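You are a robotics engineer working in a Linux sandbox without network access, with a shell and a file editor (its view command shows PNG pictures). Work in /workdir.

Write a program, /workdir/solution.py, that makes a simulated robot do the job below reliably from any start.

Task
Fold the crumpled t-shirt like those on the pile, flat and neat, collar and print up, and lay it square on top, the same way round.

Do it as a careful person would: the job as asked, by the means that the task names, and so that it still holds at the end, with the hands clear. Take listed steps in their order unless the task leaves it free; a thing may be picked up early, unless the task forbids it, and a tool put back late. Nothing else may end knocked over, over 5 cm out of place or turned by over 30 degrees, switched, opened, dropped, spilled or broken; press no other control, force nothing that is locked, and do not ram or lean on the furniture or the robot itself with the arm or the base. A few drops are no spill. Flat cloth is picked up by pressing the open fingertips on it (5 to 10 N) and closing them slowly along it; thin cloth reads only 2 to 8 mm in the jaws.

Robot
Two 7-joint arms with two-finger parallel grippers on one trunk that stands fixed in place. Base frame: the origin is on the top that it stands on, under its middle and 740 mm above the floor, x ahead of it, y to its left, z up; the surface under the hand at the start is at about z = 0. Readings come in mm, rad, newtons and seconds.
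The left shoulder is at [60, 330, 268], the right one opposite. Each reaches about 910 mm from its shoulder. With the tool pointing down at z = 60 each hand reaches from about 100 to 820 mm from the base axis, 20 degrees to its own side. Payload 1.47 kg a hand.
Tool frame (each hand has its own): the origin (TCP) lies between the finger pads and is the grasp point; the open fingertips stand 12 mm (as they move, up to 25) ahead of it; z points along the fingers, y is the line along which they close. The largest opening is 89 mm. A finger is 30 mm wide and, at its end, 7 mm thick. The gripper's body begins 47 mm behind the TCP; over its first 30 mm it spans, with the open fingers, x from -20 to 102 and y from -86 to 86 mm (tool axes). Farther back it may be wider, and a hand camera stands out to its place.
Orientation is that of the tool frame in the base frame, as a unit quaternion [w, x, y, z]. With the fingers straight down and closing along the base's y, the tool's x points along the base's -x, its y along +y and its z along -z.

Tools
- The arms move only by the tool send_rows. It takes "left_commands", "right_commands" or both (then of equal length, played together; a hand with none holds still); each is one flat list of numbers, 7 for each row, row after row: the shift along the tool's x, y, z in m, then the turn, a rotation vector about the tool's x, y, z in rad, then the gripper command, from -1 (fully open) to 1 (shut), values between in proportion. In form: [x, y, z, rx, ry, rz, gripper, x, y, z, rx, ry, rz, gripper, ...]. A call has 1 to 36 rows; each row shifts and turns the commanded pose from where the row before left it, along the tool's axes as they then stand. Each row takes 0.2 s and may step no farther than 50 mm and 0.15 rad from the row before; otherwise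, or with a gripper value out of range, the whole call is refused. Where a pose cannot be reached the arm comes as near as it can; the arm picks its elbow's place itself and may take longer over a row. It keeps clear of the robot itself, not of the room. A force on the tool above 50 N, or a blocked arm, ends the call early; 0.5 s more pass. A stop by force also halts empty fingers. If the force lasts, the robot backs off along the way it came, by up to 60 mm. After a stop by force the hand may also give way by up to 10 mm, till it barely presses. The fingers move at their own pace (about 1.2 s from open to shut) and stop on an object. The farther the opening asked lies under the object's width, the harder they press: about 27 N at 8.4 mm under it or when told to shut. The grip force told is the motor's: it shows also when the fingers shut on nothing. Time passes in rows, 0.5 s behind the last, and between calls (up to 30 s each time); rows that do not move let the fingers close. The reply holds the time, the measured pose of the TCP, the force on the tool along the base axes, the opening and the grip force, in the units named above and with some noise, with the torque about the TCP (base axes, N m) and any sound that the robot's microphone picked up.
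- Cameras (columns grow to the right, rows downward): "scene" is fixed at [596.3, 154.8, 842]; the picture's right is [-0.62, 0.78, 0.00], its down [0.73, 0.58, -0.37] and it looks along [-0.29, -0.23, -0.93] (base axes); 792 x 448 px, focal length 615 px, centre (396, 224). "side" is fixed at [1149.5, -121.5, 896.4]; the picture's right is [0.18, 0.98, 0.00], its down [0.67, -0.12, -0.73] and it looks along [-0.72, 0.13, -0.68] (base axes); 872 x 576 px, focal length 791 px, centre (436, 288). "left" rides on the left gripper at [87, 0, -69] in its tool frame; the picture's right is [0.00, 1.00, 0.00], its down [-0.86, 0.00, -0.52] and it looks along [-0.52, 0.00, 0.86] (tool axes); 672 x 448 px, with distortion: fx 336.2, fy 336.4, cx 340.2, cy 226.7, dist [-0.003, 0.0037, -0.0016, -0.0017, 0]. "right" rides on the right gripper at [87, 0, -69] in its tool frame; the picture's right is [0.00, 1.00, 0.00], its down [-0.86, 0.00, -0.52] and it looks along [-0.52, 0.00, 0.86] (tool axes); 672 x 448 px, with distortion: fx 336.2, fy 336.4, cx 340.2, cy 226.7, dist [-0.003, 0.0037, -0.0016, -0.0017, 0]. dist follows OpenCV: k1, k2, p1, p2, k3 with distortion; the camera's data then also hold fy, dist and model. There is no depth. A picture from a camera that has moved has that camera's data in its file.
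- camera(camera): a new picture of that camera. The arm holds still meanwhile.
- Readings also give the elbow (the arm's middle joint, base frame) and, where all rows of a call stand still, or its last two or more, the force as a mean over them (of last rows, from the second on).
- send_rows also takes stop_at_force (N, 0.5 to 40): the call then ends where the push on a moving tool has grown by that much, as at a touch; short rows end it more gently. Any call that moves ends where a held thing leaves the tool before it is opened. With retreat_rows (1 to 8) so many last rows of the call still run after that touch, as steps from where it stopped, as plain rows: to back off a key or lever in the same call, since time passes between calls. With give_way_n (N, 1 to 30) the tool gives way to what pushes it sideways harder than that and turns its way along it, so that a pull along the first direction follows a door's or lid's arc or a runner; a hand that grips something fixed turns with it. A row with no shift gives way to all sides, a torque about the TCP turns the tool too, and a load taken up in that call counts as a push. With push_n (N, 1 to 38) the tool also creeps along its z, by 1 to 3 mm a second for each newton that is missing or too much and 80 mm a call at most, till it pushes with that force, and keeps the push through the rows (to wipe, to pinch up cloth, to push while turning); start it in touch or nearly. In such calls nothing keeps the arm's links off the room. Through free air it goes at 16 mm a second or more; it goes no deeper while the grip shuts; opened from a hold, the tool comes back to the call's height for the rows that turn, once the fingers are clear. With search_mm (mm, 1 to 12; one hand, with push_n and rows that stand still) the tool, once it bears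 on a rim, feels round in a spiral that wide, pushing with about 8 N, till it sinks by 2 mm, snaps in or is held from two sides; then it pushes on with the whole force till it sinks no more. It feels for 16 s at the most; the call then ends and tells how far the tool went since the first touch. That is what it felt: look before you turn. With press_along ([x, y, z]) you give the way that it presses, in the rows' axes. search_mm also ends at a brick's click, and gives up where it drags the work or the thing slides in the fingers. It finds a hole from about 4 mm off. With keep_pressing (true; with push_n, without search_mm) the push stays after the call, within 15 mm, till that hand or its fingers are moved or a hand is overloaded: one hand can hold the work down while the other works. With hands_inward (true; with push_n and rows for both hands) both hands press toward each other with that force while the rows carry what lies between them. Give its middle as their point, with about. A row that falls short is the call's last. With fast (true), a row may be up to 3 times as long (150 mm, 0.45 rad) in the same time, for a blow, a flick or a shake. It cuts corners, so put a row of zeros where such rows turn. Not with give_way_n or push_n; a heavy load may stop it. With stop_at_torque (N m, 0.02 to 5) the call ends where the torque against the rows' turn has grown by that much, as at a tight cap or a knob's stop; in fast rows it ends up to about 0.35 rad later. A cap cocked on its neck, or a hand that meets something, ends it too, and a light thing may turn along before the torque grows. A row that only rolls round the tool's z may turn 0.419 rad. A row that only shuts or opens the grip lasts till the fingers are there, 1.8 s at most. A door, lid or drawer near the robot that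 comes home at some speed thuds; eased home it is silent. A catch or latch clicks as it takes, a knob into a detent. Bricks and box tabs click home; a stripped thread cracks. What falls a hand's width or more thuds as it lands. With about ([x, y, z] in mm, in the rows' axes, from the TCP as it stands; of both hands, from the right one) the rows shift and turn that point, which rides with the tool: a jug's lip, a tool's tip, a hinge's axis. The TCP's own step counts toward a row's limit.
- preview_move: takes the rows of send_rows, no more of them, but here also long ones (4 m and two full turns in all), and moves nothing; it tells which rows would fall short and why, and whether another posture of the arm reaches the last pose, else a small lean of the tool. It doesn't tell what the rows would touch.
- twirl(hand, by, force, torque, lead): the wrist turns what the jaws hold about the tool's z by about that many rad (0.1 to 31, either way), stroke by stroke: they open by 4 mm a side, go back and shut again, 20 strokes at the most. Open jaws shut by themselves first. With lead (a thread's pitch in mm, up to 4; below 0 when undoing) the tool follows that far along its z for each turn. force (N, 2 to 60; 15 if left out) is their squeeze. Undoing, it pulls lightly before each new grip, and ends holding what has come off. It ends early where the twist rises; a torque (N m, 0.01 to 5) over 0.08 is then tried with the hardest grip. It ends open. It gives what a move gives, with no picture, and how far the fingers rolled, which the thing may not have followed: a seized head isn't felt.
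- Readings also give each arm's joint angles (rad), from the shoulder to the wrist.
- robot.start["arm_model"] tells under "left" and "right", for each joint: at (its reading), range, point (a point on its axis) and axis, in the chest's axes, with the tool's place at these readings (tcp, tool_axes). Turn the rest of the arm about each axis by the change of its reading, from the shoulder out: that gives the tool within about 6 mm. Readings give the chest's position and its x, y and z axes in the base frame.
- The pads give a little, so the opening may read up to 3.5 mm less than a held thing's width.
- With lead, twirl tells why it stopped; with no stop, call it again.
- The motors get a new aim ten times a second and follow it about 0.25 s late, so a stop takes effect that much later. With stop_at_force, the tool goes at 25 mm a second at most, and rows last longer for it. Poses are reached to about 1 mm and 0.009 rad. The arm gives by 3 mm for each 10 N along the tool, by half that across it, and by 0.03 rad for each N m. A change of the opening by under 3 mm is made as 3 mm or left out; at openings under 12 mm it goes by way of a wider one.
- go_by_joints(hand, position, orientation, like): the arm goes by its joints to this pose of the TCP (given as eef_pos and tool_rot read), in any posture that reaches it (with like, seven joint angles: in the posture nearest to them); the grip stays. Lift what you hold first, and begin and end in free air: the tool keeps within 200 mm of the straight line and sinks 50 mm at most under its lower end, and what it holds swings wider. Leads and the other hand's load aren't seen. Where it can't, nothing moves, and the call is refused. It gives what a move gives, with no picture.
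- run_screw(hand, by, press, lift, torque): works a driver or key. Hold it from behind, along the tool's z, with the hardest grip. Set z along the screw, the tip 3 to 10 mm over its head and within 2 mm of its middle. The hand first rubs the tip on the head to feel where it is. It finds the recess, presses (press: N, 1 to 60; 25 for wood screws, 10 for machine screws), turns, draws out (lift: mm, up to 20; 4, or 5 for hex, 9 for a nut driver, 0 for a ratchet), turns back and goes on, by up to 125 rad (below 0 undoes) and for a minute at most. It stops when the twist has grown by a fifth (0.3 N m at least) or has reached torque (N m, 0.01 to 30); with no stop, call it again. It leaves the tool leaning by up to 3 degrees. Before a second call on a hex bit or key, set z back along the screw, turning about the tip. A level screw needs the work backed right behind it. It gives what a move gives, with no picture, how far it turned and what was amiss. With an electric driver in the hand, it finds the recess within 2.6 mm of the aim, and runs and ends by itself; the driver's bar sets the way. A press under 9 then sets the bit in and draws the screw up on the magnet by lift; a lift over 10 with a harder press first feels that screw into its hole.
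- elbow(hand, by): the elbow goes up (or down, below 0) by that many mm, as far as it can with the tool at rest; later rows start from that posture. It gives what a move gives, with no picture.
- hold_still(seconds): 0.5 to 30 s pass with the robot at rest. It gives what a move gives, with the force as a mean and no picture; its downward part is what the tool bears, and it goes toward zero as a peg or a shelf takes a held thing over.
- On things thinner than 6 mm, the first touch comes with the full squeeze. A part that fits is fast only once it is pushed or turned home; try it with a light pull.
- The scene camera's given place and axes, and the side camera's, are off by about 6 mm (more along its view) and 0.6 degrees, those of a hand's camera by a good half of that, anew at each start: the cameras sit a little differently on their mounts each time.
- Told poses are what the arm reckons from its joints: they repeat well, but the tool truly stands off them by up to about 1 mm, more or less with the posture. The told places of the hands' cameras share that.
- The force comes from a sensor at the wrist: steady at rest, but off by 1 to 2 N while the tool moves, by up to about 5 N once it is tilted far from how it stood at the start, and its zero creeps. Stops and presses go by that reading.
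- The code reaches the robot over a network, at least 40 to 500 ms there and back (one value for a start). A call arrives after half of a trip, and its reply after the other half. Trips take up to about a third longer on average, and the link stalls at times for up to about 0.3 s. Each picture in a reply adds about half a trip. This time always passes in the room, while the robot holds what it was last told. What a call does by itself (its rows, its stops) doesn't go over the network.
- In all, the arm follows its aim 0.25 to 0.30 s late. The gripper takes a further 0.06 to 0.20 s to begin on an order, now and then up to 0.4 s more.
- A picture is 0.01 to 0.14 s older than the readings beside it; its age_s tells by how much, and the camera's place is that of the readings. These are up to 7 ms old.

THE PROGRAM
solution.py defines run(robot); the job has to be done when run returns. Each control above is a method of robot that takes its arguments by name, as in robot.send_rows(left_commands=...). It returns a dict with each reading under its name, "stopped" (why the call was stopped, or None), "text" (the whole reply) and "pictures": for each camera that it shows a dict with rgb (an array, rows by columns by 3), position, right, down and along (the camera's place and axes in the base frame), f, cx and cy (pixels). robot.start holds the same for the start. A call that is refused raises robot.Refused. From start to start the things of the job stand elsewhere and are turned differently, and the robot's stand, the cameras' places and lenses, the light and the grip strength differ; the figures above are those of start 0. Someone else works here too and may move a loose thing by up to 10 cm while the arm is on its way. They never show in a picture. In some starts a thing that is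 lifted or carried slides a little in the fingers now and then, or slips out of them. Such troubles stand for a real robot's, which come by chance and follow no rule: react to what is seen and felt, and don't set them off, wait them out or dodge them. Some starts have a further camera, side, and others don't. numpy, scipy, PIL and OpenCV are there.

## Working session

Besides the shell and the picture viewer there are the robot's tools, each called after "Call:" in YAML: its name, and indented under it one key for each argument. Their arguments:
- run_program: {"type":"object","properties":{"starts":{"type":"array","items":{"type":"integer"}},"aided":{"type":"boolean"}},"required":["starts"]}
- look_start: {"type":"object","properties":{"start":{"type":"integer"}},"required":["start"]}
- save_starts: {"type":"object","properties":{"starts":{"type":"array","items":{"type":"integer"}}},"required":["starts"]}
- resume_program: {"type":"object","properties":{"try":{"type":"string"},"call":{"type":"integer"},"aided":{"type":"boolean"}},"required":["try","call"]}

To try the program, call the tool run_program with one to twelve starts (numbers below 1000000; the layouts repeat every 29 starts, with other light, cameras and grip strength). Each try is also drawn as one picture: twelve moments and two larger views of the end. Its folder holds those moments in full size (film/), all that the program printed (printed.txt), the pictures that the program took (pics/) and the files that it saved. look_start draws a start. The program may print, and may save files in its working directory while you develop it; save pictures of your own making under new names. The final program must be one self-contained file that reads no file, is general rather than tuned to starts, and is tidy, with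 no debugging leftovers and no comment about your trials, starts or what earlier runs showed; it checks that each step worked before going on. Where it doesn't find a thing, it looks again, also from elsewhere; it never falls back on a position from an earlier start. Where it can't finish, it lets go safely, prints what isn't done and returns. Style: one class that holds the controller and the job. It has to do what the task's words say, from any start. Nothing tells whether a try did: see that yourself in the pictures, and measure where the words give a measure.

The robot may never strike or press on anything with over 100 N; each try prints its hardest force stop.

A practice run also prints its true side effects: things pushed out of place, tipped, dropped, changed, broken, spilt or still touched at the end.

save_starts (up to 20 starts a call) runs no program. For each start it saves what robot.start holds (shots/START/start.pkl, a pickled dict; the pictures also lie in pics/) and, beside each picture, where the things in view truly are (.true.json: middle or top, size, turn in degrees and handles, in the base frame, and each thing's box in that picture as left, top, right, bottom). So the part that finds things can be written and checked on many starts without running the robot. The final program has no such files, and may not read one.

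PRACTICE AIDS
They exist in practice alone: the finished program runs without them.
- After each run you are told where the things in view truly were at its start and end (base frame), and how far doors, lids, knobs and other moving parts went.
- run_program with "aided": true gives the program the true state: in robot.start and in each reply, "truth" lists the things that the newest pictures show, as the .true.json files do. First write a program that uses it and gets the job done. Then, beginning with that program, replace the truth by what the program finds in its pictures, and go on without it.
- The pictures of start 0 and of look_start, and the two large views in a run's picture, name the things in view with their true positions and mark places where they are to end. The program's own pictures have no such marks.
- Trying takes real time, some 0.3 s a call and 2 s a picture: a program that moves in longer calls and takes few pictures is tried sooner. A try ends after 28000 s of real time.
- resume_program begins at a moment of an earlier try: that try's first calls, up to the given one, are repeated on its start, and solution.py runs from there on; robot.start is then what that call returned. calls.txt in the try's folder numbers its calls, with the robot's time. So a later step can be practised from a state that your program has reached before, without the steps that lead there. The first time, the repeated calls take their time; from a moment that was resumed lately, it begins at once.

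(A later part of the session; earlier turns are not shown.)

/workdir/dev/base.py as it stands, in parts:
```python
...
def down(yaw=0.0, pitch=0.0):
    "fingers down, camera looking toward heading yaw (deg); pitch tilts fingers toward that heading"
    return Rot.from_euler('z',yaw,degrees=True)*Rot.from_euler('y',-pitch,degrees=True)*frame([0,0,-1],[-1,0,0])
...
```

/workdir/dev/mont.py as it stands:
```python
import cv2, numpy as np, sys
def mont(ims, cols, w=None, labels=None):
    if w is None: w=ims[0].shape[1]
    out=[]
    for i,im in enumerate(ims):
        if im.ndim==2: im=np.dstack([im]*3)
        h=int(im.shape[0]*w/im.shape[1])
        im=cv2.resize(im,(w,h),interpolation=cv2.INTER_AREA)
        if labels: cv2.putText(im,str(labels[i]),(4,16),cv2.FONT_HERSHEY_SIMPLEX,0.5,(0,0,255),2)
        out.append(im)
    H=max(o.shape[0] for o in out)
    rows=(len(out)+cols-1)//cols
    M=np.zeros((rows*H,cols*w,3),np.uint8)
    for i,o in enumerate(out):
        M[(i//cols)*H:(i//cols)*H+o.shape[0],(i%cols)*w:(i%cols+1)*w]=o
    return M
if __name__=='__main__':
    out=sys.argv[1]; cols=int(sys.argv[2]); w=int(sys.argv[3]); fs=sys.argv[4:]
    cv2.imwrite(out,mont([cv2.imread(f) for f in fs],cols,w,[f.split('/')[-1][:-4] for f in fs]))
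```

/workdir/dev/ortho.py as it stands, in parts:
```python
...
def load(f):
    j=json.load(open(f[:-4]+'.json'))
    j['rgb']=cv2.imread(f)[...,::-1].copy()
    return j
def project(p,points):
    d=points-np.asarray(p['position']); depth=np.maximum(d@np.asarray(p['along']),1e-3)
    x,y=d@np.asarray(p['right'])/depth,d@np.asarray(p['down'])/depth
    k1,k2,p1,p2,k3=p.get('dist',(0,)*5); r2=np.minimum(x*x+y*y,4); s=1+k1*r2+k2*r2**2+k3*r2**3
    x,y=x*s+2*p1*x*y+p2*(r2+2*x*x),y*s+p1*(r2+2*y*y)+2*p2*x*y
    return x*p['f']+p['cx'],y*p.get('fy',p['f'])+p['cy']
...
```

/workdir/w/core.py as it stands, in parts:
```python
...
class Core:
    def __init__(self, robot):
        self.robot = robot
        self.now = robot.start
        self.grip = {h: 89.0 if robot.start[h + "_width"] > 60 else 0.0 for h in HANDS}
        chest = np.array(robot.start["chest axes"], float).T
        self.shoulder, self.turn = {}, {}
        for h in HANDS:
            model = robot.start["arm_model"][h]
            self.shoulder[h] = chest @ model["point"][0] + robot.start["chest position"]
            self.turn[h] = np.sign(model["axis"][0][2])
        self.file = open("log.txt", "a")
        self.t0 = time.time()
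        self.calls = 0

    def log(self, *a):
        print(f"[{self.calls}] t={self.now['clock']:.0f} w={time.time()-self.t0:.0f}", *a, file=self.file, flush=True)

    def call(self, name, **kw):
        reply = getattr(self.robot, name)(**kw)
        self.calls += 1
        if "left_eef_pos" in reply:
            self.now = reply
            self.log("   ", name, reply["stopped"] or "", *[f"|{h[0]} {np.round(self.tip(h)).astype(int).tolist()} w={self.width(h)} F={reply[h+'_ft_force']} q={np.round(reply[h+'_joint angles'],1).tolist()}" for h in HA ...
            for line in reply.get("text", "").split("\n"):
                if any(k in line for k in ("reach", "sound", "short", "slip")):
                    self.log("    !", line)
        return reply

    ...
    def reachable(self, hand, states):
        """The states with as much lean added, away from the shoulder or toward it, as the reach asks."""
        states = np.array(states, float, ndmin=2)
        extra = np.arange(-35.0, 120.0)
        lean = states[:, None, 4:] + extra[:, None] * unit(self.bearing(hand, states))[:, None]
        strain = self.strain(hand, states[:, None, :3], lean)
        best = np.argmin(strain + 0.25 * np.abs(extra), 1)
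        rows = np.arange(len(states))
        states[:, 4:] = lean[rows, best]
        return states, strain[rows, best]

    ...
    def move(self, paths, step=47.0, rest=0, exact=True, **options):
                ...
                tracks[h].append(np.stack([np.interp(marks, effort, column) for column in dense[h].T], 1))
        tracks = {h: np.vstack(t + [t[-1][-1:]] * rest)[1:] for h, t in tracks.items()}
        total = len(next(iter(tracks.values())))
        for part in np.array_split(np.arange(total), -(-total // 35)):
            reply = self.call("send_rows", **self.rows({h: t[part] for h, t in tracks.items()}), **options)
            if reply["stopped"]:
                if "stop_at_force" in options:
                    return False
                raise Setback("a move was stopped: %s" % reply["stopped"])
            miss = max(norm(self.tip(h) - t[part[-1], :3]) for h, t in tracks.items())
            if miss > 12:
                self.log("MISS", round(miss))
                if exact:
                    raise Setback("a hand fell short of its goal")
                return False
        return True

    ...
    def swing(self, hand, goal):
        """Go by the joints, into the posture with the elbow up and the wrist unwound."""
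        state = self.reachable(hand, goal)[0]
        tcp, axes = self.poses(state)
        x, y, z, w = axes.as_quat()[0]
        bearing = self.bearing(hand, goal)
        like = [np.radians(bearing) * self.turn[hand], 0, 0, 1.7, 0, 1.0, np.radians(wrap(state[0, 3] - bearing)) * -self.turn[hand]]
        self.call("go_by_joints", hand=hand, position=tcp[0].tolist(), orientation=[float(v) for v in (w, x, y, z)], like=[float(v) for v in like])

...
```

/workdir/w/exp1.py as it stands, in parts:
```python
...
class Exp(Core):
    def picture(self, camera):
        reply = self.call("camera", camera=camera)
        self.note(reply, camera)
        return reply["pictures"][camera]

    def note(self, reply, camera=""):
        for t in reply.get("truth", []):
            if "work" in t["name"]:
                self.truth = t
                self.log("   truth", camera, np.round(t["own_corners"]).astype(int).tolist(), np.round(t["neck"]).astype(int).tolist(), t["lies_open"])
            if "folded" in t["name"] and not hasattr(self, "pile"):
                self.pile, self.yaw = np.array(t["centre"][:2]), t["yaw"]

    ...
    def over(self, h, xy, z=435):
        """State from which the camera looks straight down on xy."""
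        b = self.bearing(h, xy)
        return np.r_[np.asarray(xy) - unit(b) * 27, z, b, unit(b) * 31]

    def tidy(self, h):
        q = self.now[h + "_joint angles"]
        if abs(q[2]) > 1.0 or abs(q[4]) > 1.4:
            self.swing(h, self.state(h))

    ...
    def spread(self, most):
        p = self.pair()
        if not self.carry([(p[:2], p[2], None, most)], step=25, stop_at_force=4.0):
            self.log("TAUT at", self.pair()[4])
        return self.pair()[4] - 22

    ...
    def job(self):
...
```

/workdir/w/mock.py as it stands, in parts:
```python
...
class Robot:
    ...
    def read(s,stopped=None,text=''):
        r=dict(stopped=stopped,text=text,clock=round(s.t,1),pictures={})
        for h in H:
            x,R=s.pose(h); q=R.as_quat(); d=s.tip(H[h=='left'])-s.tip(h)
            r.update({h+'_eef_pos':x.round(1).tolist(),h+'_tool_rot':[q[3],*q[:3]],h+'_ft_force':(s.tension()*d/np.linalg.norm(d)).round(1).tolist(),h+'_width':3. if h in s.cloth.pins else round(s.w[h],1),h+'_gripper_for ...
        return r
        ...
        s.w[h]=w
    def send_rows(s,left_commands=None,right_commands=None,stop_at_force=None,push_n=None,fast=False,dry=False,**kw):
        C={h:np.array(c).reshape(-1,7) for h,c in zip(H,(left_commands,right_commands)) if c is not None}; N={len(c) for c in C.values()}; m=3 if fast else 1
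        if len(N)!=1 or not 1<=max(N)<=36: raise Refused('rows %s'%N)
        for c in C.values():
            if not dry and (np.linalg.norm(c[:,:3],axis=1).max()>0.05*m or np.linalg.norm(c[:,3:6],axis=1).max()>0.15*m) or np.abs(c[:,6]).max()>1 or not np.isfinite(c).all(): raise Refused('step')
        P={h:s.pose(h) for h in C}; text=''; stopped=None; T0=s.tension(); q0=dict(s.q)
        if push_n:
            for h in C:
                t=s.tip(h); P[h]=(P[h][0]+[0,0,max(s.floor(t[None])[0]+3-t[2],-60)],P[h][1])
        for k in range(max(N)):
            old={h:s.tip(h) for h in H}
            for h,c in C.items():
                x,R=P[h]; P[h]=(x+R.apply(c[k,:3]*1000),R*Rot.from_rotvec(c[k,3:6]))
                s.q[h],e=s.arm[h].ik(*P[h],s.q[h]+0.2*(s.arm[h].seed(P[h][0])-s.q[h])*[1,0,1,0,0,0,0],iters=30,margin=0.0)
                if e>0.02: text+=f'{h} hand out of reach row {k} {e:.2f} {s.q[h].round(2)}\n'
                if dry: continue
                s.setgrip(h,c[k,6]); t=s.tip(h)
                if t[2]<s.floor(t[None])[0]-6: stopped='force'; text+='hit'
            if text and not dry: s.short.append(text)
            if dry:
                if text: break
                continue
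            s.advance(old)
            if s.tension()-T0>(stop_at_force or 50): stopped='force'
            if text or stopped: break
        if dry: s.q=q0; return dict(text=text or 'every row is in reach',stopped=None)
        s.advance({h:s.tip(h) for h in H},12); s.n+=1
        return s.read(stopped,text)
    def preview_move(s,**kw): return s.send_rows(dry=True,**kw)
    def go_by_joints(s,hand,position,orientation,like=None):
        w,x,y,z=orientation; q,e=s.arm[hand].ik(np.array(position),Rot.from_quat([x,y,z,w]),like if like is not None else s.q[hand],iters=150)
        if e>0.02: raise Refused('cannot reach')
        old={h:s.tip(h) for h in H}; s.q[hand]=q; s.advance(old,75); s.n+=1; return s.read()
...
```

View /tmp/s0.png

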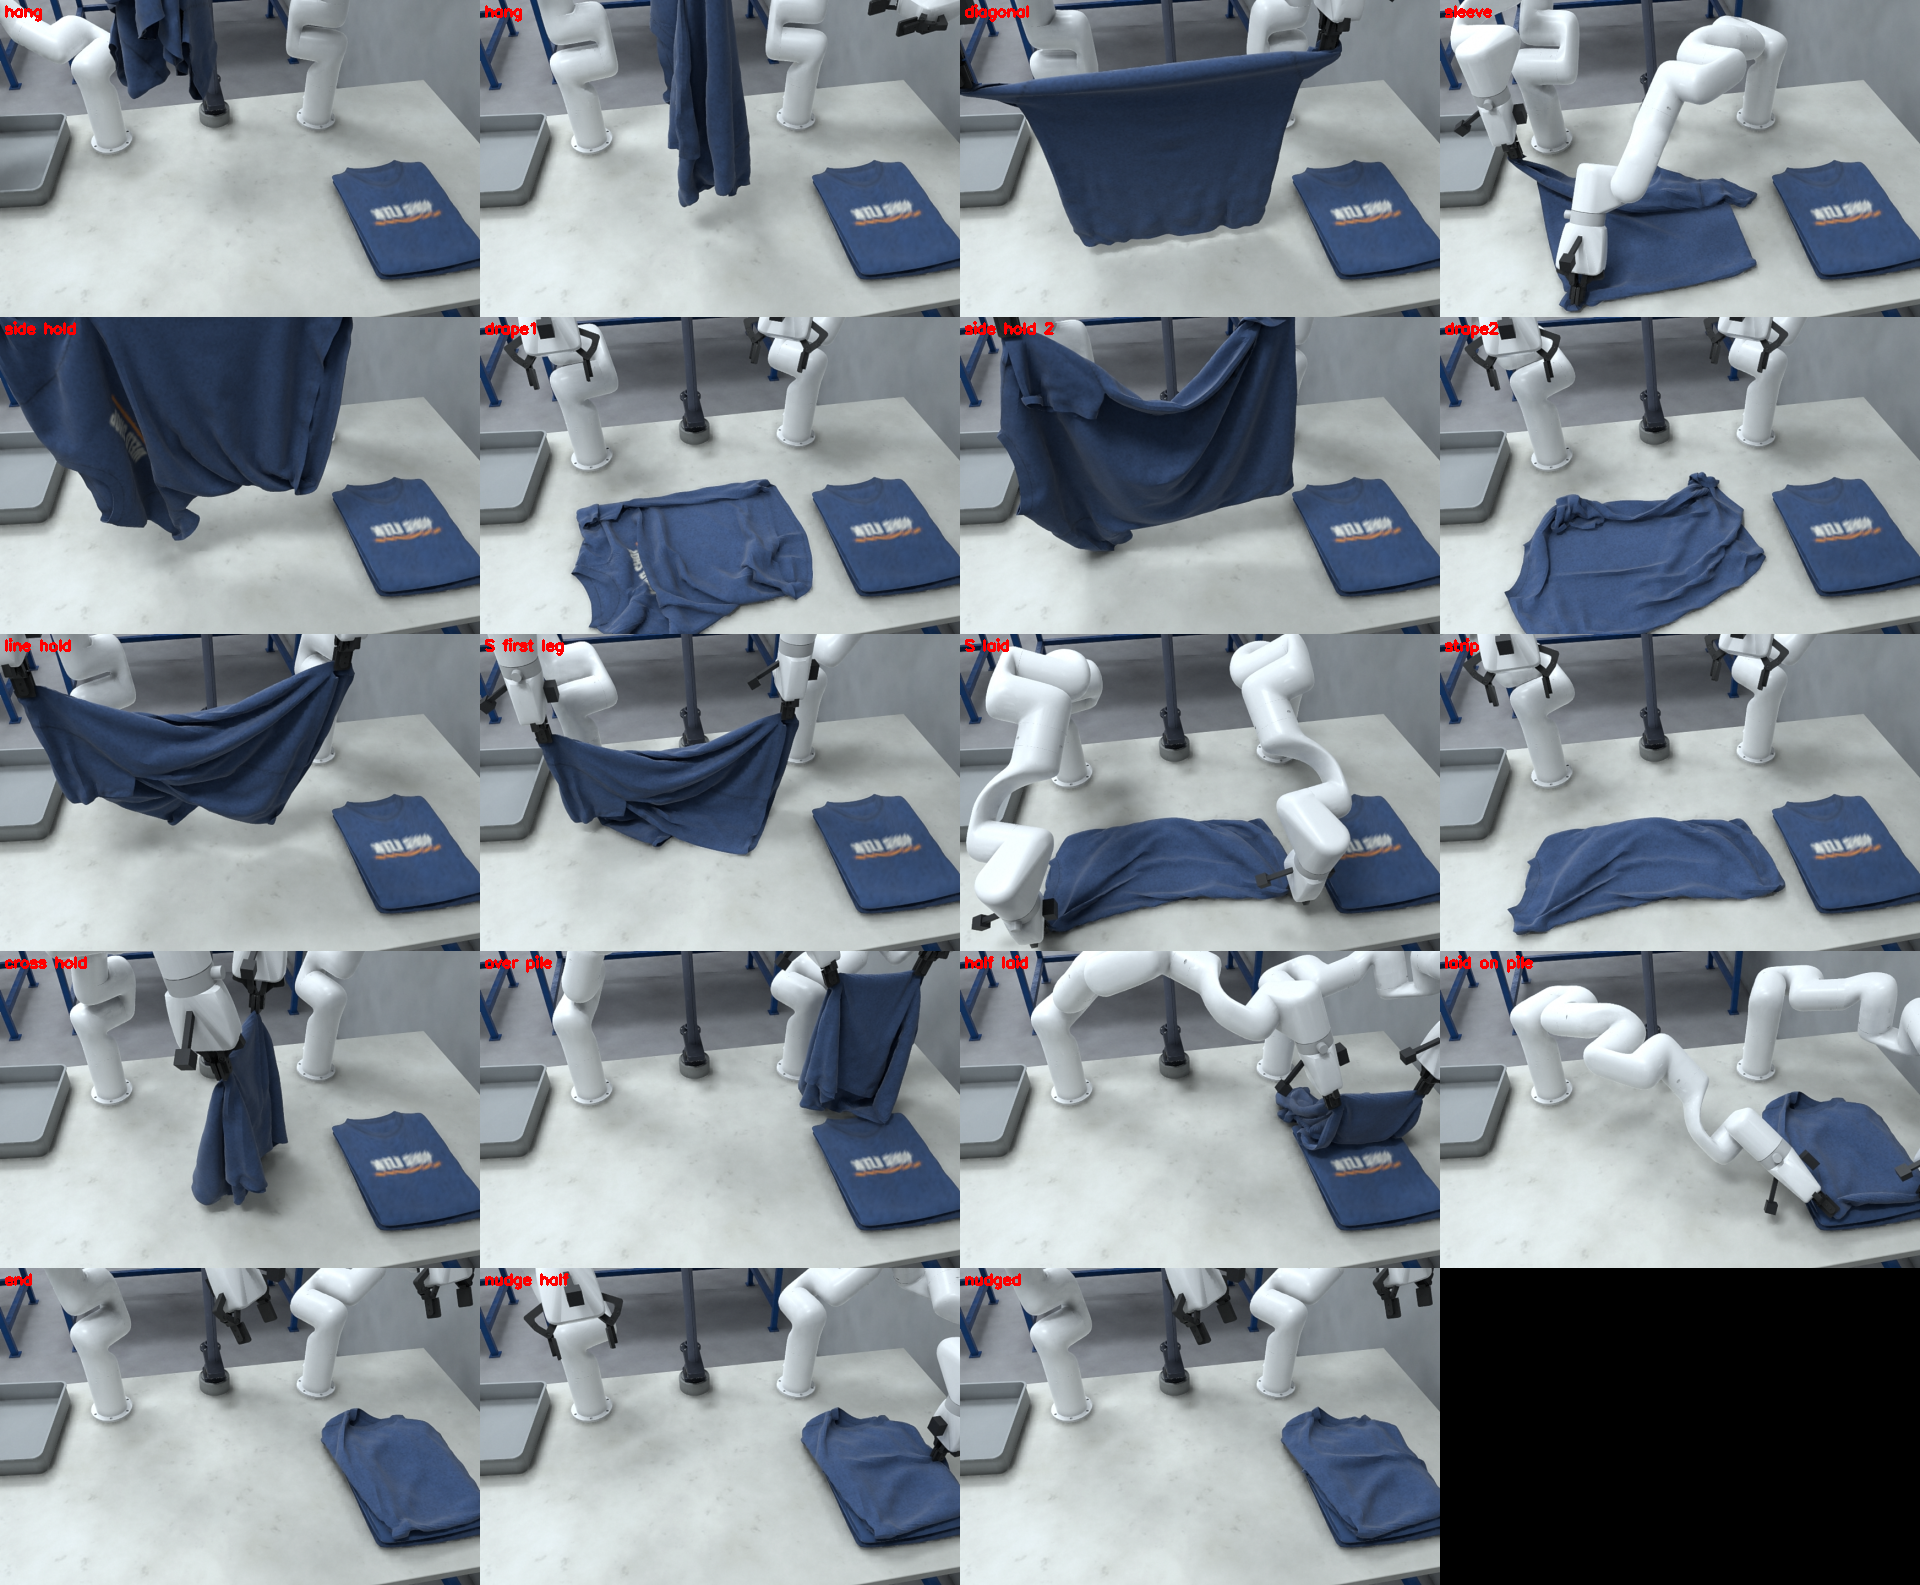

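View /tmp/s29.png

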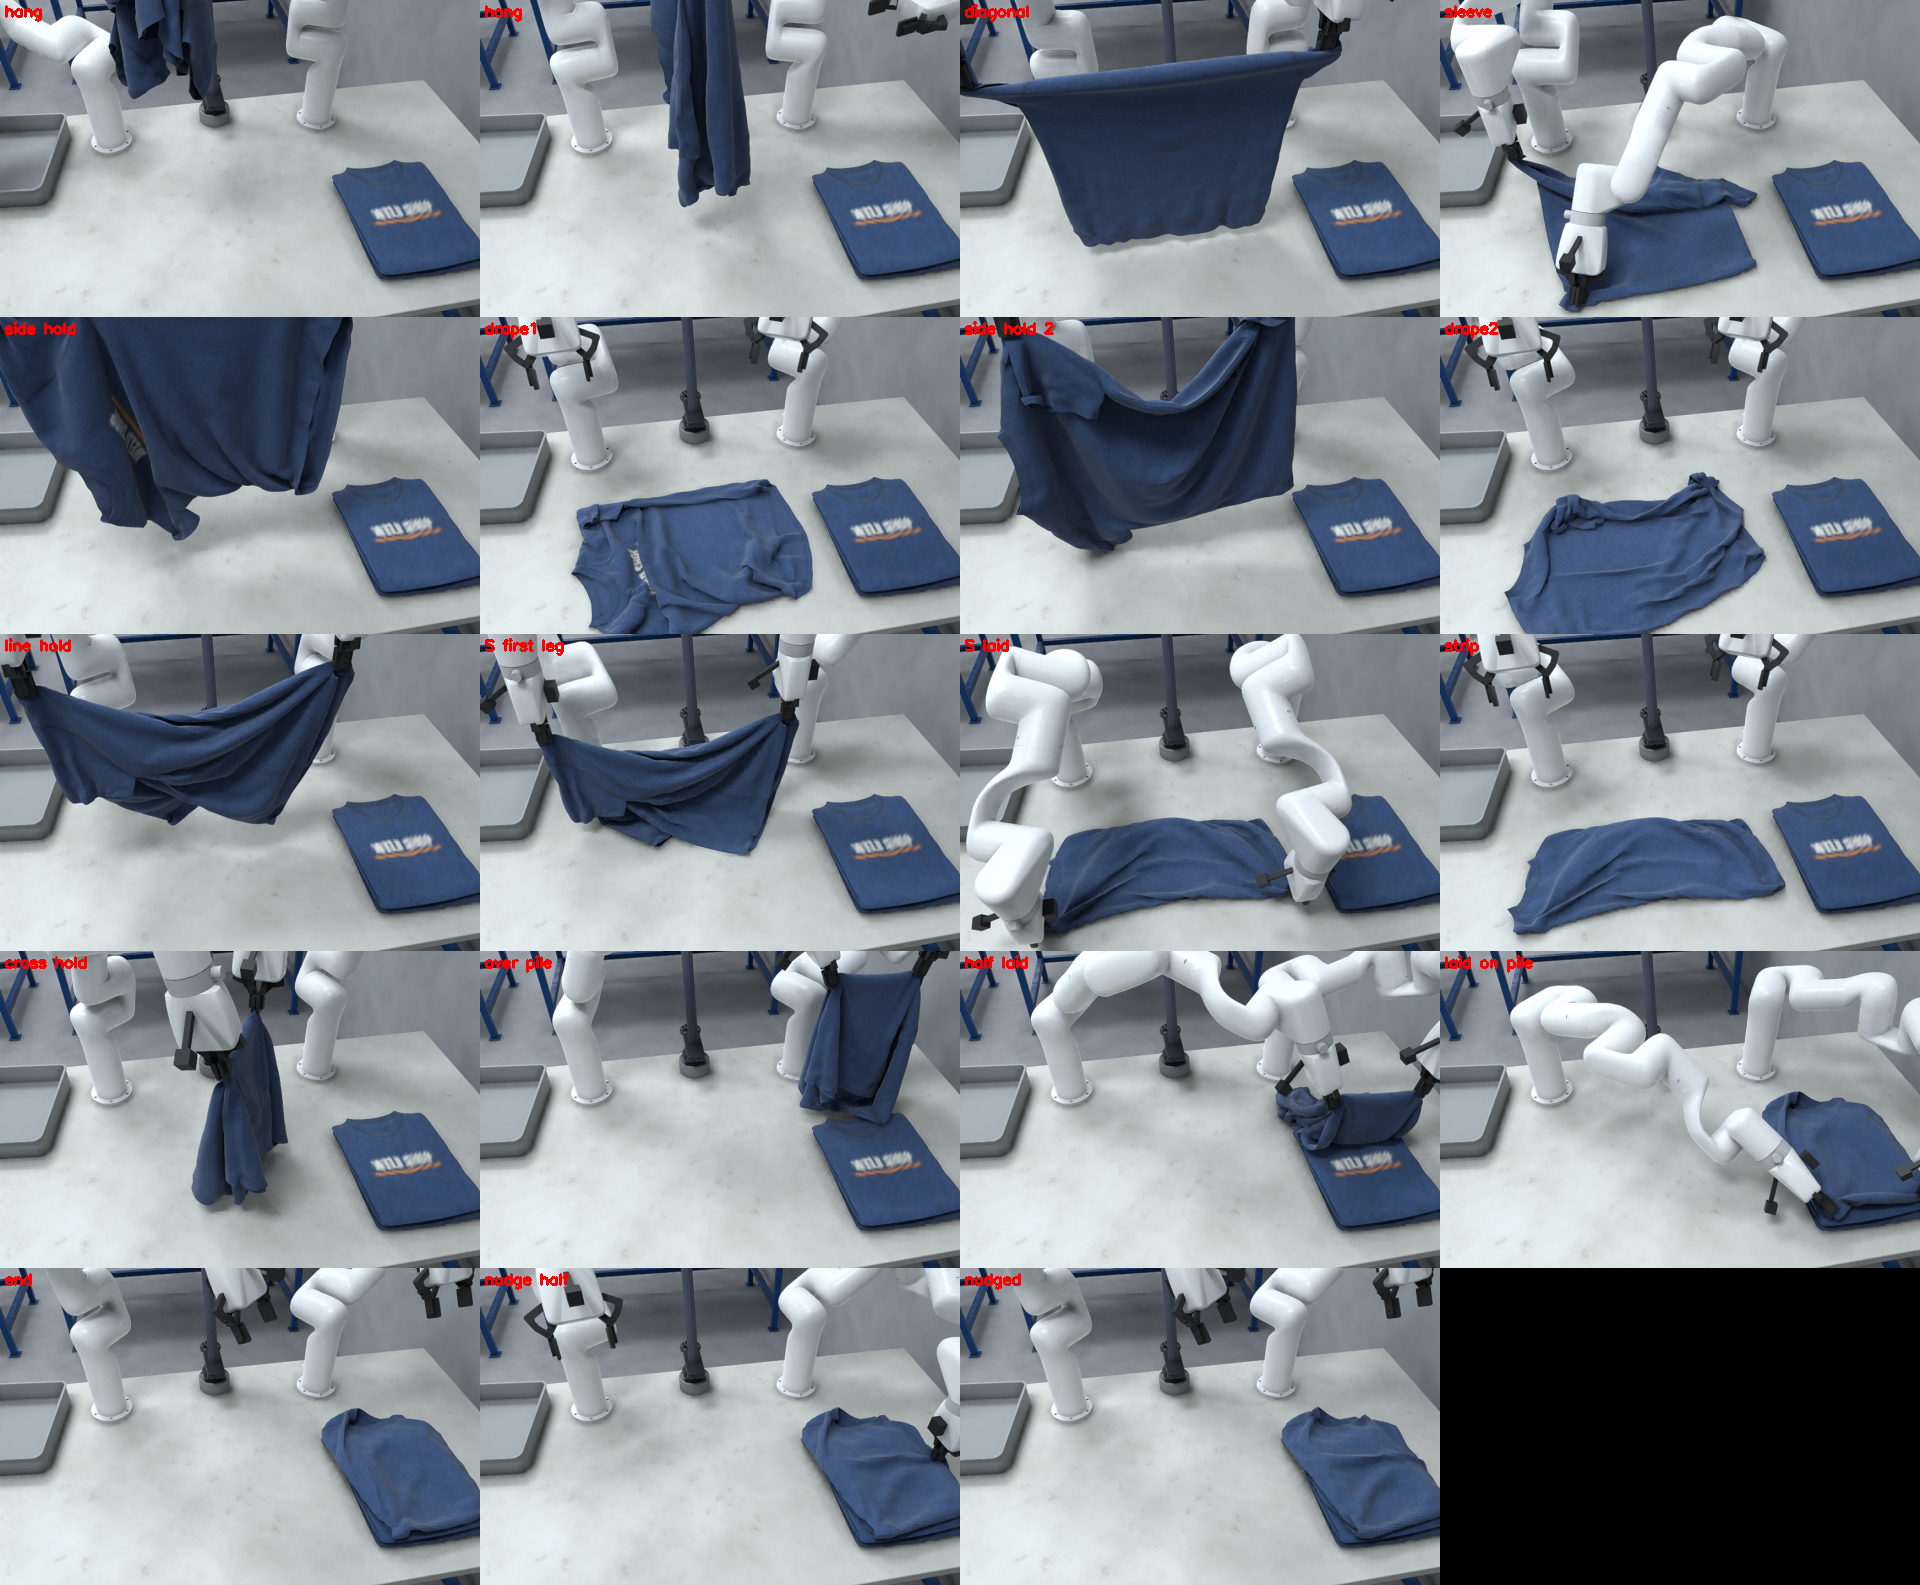

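```bash
cd /workdir; cat > /tmp/c.py <<'E'
import sys,glob,cv2,numpy as np,pickle
sys.path.insert(0,'dev')
from ortho import load
from mont import mont
ims=[]
for r in sorted(glob.glob('runs/010_start*'))[:12]:
    f=sorted(glob.glob(r+'/pics/00[1-9]_left.png'))[0]
    p=load(f); rgb=cv2.GaussianBlur(p['rgb'].astype('f'),(0,0),0.7); g=rgb.mean(2)
    w=np.median(rgb[g>=0.75*np.percentile(g,98)],0); n=rgb/w
    d=n[...,0]-n[...,2]
    k=np.argsort(d.ravel())[-150:]
    print(r,w.round(),'orange',n.reshape(-1,3)[k].mean(0).round(2),'blue',np.median(n[n[...,2]>1.45*n[...,0]+.02],0).round(2),[int((d>t).sum()) for t in (0.05,.1,.15,.2,.3)], p.get('dist'))
    ims.append(p['rgb'][...,::-1])
cv2.imwrite('/tmp/m.png',mont(ims,4,480))
st=pickle.load(open('shots/0/start.pkl','rb')); print(st['arm_model']['left']['range'])
E
python3 /tmp/c.py; ls runs/010_start*/v*diag*
```

```text
runs/010_start0 [240. 232. 216.] orange [0.89 0.62 0.46] blue [0.29 0.39 0.58] [747, 659, 580, 482, 313] [-0.003, 0.0037, -0.0016, -0.0017, 0]
runs/010_start13 [237. 235. 222.] orange [0.85 0.59 0.44] blue [0.28 0.38 0.56] [736, 627, 546, 466, 276] [-0.003, 0.0037, -0.0016, -0.0017, 0]
runs/010_start17 [199. 190. 176.] orange [0.89 0.62 0.46] blue [0.28 0.38 0.58] [736, 649, 568, 483, 317] [-0.003, 0.0037, -0.0016, -0.0017, 0]
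runs/010_start23 [192. 192. 181.] orange [0.87 0.6  0.44] blue [0.27 0.37 0.55] [704, 639, 552, 467, 304] [-0.003, 0.0037, -0.0016, -0.0017, 0]
runs/010_start26 [179. 183. 180.] orange [0.9  0.62 0.45] blue [0.28 0.38 0.57] [722, 636, 558, 480, 334] [-0.003, 0.0037, -0.0016, -0.0017, 0]
runs/010_start29 [222. 219. 211.] orange [0.85 0.59 0.44] blue [0.27 0.37 0.56] [725, 631, 548, 455, 279] [-0.003, 0.0037, -0.0016, -0.0017, 0]
runs/010_start42 [208. 203. 197.] orange [0.88 0.62 0.45] blue [0.28 0.38 0.57] [739, 655, 572, 485, 315] [-0.003, 0.0037, -0.0016, -0.0017, 0]
runs/010_start46 [220. 215. 208.] orange [0.88 0.61 0.45] blue [0.28 0.38 0.57] [730, 649, 563, 478, 305] [-0.003, 0.0037, -0.0016, -0.0017, 0]
runs/010_start52 [194. 173. 160.] orange [0.88 0.6  0.45] blue [0.28 0.37 0.56] [737, 644, 563, 494, 321] [-0.003, 0.0037, -0.0016, -0.0017, 0]
runs/010_start55 [198. 178. 159.] orange [0.91 0.62 0.45] blue [0.28 0.38 0.57] [722, 647, 571, 487, 332] [-0.003, 0.0037, -0.0016, -0.0017, 0]
runs/010_start58 [210. 203. 200.] orange [0.86 0.6  0.45] blue [0.27 0.38 0.57] [722, 634, 546, 457, 274] [-0.003, 0.0037, -0.0016, -0.0017, 0]
runs/010_start81 [163. 165. 163.] orange [0.86 0.59 0.43] blue [0.26 0.37 0.56] [722, 627, 547, 464, 295] [-0.003, 0.0037, -0.0016, -0.0017, 0]
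[[-3.05433, 3.05433], [-2.02458, 2.05949], [-3.05433, 3.05433], [-0.05236, 3.15905], [-3.05433, 3.05433], [-1.65806, 3.10669], [-3.05433, 3.05433]]
runs/010_start0/v034_diag.png
runs/010_start13/v034_diag.png
runs/010_start17/v065_diag.png
runs/010_start23/v034_diag.png
runs/010_start26/v034_diag.png
runs/010_start42/v034_diag.png
runs/010_start46/v034_diag.png
runs/010_start52/v034_diag.png
runs/010_start55/v034_diag.png
runs/010_start58/v034_diag.png
runs/010_start81/v034_diag.png
```

View /tmp/m.png

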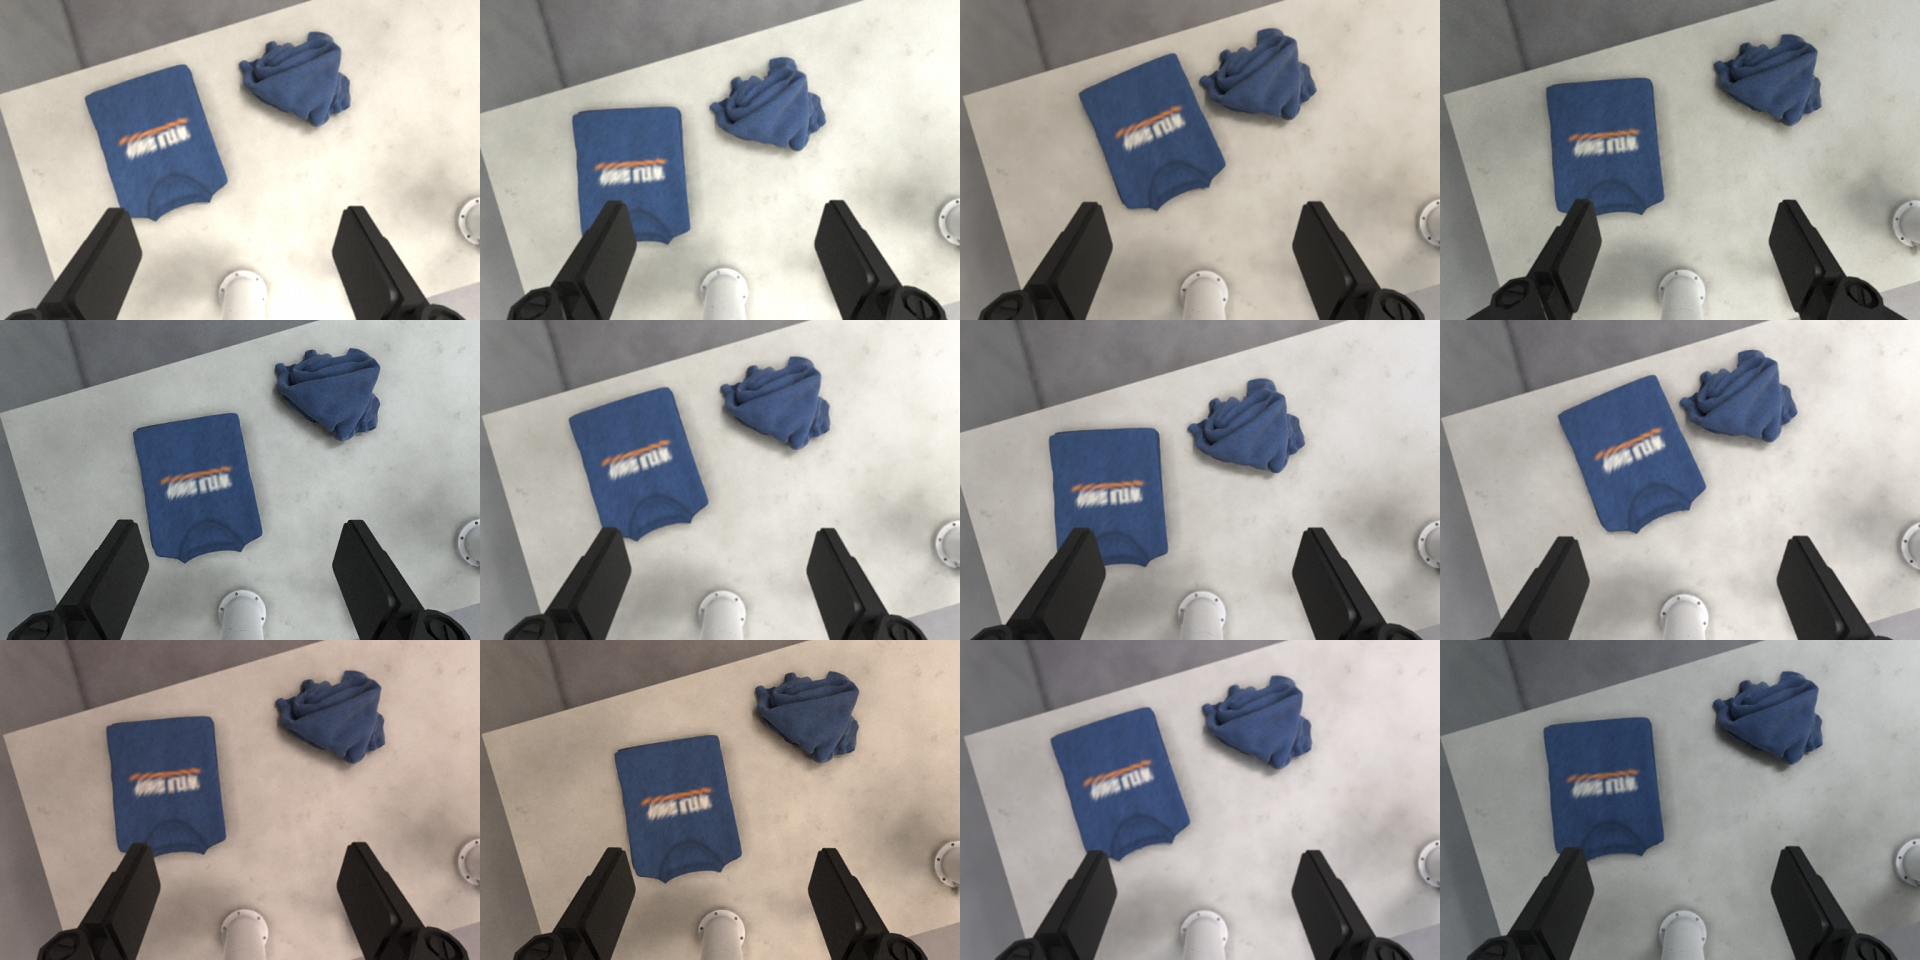

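```bash
cd /workdir/w; cat > main.py <<'E'
"""Fold the crumpled t-shirt and lay it on the pile.

The shirt is opened by its lowest tips, laid out by its hem, halved, tucked to the pile's width and carried over.
Each of these is a pinch with both hands, a taut hang and a drape.

Places in the plane are complex numbers x + iy in mm. A frame is (origin, unit direction); a shirt's frame starts on
the orange line of its print and points to the collar. A hand's state is [x, y, z, heading, lean x, lean y]: where
its fingertips are, and how it is rolled and tilted, in degrees.
"""
import cv2
import numpy as np
from scipy import ndimage
from scipy.spatial.transform import Rotation

HANDS = ("left", "right")
UP = np.array([0.0, 0.0, 1.0])
TIP = 24.0              # fingertips ahead of the TCP
OPEN = 89.0             # widest opening
PATIENCE = 900.0        # seconds after which no new attempt is begun

# The shirt in its own frame.
COLLAR, SHOULDER, FOLD, HEM = 225.0, 187.0, -135.0, -460.0
SIDE, SLEEVE = 238.0, 365.0
CREASE = 143.0          # from the middle to where a side is turned under

# The pile in the frame of its top shirt.
PILE_MIDDLE, PILE_LENGTH, PILE_WIDTH, PILE_TOP = 40.0, 360.0, 280.0, 40.0

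P = dict(run=110, halve_w=42, halve_pull=3.5, tuck_w=62, tuck_pull=4.5, tuck_in=22, turn_z=255, stack_w=64, stack_in=35, stack_end=24,
         stack_f=8, stack_ridge="along", stack_pull=1.03, stack_drag=15, back=28, sweep=25, low=8, tuck_f=8)


def unit(angle):
    return np.exp(1j * np.radians(angle))


def azimuth(place):
    return np.degrees(np.angle(place))


def wrap(angle):
    return (angle + 180.0) % 360.0 - 180.0


def norm(vector):
    return np.linalg.norm(vector, axis=-1)


def flat(point):
    point = np.asarray(point, float)
    return point[..., 0] + 1j * point[..., 1]


def solid(place, z):
    return np.stack(np.broadcast_arrays(np.real(place), np.imag(place), z), -1)


def stance(place, z, heading, lean=0j):
    return np.stack(np.broadcast_arrays(np.real(place), np.imag(place), z, heading, np.real(lean), np.imag(lean)), -1)


def patch(x0, x1, y0, y1, step):
    """A grid of places."""
    return np.arange(x0, x1 + 1e-6, step)[:, None] + 1j * np.arange(y0, y1 + 1e-6, step)


def world(frame, local):
    return frame[0] + frame[1] * local


def local(frame, place):
    return (place - frame[0]) / frame[1]


def excess(amount):
    """A cost that is nil below zero and grows ever faster above."""
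    return np.maximum(amount, 0) ** 2 / 40


def other(hand):
    return HANDS[hand == "left"]


class ShirtFolder:
    """The controller and the job. A step that doesn't work raises RuntimeError."""

    def __init__(self, robot):
        self.robot = robot
        self.now = robot.start
        self.grip = dict.fromkeys(HANDS, OPEN)
        chest = np.array(robot.start["chest axes"], float).T
        models = robot.start["arm_model"]
        self.shoulder = {h: chest @ models[h]["point"][0] + robot.start["chest position"] for h in HANDS}
        self.sense = {h: np.sign(models[h]["axis"][0][2]) for h in HANDS}
        self.white, self.views = {}, []
        self.pile = None        # frame of the pile's top shirt
        self.brink = None       # frame on the table's far edge, pointing outward
        self.shirt = None       # frame in which the shirt was last laid

    def call(self, name, **arguments):
        try:
            reply = getattr(self.robot, name)(**arguments)
        except self.robot.Refused as refusal:
            raise RuntimeError(f"{name} was refused: {refusal}") from None
        if "left_eef_pos" in reply:
            self.now = reply
        return reply

    # ------------------------------------------------------------------ the arms' geometry

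    def axes(self, hand):
        w, x, y, z = self.now[hand + "_tool_rot"]
        return Rotation.from_quat([x, y, z, w])

    def tip(self, hand):
        return np.array(self.now[hand + "_eef_pos"], float) + self.axes(hand).apply(TIP * UP)

    def width(self, hand):
        return self.now[hand + "_width"]

    def holds(self, hand):
        return self.grip[hand] == 0 and self.width(hand) > 0.8

    def bearing(self, hand, place):
        return azimuth(place - flat(self.shoulder[hand]))

    def state(self, hand):
        axes, tip = self.axes(hand), self.tip(hand)
        z = axes.apply(UP)
        lean = unit(azimuth(flat(z))) * np.degrees(np.arccos(np.clip(-z[2], -1, 1)))
        heading = azimuth(flat((self.tilt(lean).inv() * axes).apply([1, 0, 0])))
        bearing = self.bearing(hand, flat(tip))
        return stance(flat(tip), tip[2], bearing + wrap(heading - bearing), lean)

    @staticmethod
    def tilt(lean):
        return Rotation.from_rotvec(solid(-1j * lean, 0), degrees=True)

    def poses(self, states):
        """The TCP's positions and rotations."""
        roll = Rotation.from_euler("zx", np.c_[-states[:, 3], np.full(len(states), 180)], degrees=True)
        axes = self.tilt(flat(states[:, 4:])) * roll
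        return states[:, :3] - axes.apply(TIP * UP), axes

    def wrist(self, hand, states):
        """Where the wrist joint and the flange are."""
        lean = flat(states[..., 4:]) * np.pi / 180
        z = solid(lean * np.sinc(abs(lean) / np.pi), -np.cos(abs(lean)))
        flange = states[..., :3] - (247 + TIP) * z
        offset = np.cross(z, solid(unit(self.bearing(hand, flat(states[..., :3] - 100 * z)) + 90), 0))
        return flange - 76 * offset / np.maximum(norm(offset), 1e-6)[..., None], flange

    def strain(self, hand, states):
        """By how many mm the wrist is outside the shell in which the arm moves freely."""
        d = self.wrist(hand, states)[0] - self.shoulder[hand]
        return (np.maximum(norm(d) - 612, 0) + np.maximum(205 - norm(d), 0)
                + np.maximum(np.minimum(150 - abs(flat(d)), 260 - d[..., 2]), 0))

    def reachable(self, hand, states):
        """The states with as much lean added, away from the shoulder or toward it, as the reach asks."""
        states = np.array(states, float, ndmin=2)
        extra = np.arange(-35.0, 120.0)
        options = states[:, None] + stance(0j, 0, 0, extra * unit(self.bearing(hand, flat(states)))[:, None])
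        return options[np.arange(len(states)), np.argmin(self.strain(hand, options) + 0.25 * abs(extra), 1)]

    def body(self, hand, states, elbow=None):
        """Centres and radii of spheres that cover the arm; the last four are the gripper."""
        tcp, axes = self.poses(states)
        wrist, flange = self.wrist(hand, states)
        shoulder = np.broadcast_to(self.shoulder[hand], wrist.shape)
        if elbow is None:
            d = wrist - shoulder
            reach = np.minimum(norm(d), 648)
            bend = np.arccos(np.clip((298 ** 2 + reach ** 2 - 351 ** 2) / (2 * 298 * reach), -1, 1))
            pitch = np.arctan2(d[:, 2], abs(flat(d))) + bend
            elbow = shoulder + 298 * solid(unit(azimuth(flat(d))) * np.cos(pitch), np.sin(pitch))
        links = ((shoulder * [1, 1, 0.1], shoulder, 4, 66), (shoulder, elbow, 5, 68), (elbow, wrist, 6, 58),
                 (flange, flange + (tcp - flange) * 0.7, 4, 46))
        spheres = [(a + (b - a) * t, radius) for a, b, count, radius in links for t in np.linspace(0, 1, count)]
        spheres += [(tcp + axes.apply(point), 31) for point in ((0, 45, -55), (0, -45, -55), (82, 0, -72), (0, 0, 0))]
        return np.stack([centre for centre, _ in spheres], 1), np.array([radius for _, radius in spheres])

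    def clearance(self, left, right):
        """The gap between the arms, and between them and the mast, for each pair of states."""
        (a, ra), (b, rb) = self.body("left", left), self.body("right", right)
        gap = (norm(a[:, :, None] - b[:, None]) - ra[:, None] - rb).min((1, 2))
        for centres, radii in ((a, ra), (b, rb)):
            gap = np.minimum(gap, (abs(flat(centres)) - radii - np.where(centres[..., 2] < 130, 55, 25)).min(1))
        return gap

    def depth(self, state, opening):
        """How far the lowest part of a tilted gripper lies under the middle of its fingertips."""
        parts = [(x, y * side, z) for side in (1, -1) for x, y, z in (
            (15, opening / 2 + 7, 0), (-15, opening / 2 + 7, 0), (102, 25, -71), (-20, 50 + 0.4 * opening, -71),
            (20, 50 + 0.4 * opening, -71), (-46, 0, -150))]
        return -self.poses(state[None])[1][0].apply(parts)[:, 2].min()

    # ------------------------------------------------------------------ motion

    def tracks(self, paths, step):
        """Cut the hands' paths through their way points into rows that they run together."""
        last = {h: self.state(h) for h in paths}
        tracks = {h: [] for h in paths}
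        for k in range(max(map(len, paths.values()))):
            dense, effort = {}, 1e-6
            for h, path in paths.items():
                goal = np.array(path[min(k, len(path) - 1)], float)
                bearing = self.bearing(h, flat(goal))
                goal[3] = bearing + wrap(goal[3] - bearing)
                dense[h] = self.reachable(h, np.linspace(last[h], goal, 41))
                dense[h][0] = tracks[h][-1][-1] if k else last[h]
                last[h] = goal
                tcp, axes = self.poses(dense[h])
                turns = (axes[:-1].inv() * axes[1:]).magnitude()
                effort = np.maximum(effort, np.maximum(norm(np.diff(tcp, axis=0)) / step, turns / 0.14))
            effort = np.r_[0, np.cumsum(effort)]
            marks = np.linspace(0, effort[-1], int(np.ceil(effort[-1])) + 1)[1:]
            for h in paths:
                tracks[h].append(np.stack([np.interp(marks, effort, column) for column in dense[h].T], 1))
        return {h: np.vstack(parts) for h, parts in tracks.items()}

    def rows(self, hand, track):
        here, turned, rows = np.array(self.now[hand + "_eef_pos"], float), self.axes(hand), []
        tcp, axes = self.poses(track)
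        for k in range(len(track)):
            shift, turn = turned.inv().apply(tcp[k] - here), (turned.inv() * axes[k]).as_rotvec()
            shift, turn = shift * min(1, 49.8 / (norm(shift) + 1e-9)), turn * min(1, 0.149 / (norm(turn) + 1e-9))
            rows += [*shift / 1000, *turn, 1 - 2 * self.grip[hand] / OPEN]
            here, turned = here + turned.apply(shift), turned * Rotation.from_rotvec(turn)
        return [float(value) for value in rows]

    def move(self, paths, step=47.0, rest=0, slack=15.0, **options):
        """Run the hands through their way points, skipping rows that fall short; they must end within slack mm."""
        tracks = {h: np.vstack([t] + [t[-1]] * rest) for h, t in self.tracks(paths, step).items()}
        for _ in range(10):
            part = {h: track[:35] for h, track in tracks.items()}
            reply = self.call("send_rows", **{h + "_commands": self.rows(h, t) for h, t in part.items()}, **options)
            for h in HANDS:
                if self.grip[h] == 0 and not self.holds(h):
                    raise RuntimeError(f"the cloth left the {h} hand")
            if reply["stopped"]:
                if "stop_at_force" in options:
                    return
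                raise RuntimeError("a move was stopped: " + reply["stopped"])
            misses = np.max([norm((t - self.state(h)) * [1, 1, 1, 2, 2, 2]) for h, t in part.items()], 0)
            done = len(misses) if misses[-1] < 10 else np.argmin(misses) + 2
            if done >= len(next(iter(tracks.values()))):
                break
            tracks = {h: track[done:] for h, track in tracks.items()}
        if max(norm(self.tip(h) - track[-1, :3]) for h, track in tracks.items()) > slack:
            raise RuntimeError("a hand fell short of its goal")

    def fingers(self, hands, openings, **options):
        """Set the fingers to one opening after the other, with the hands at rest."""
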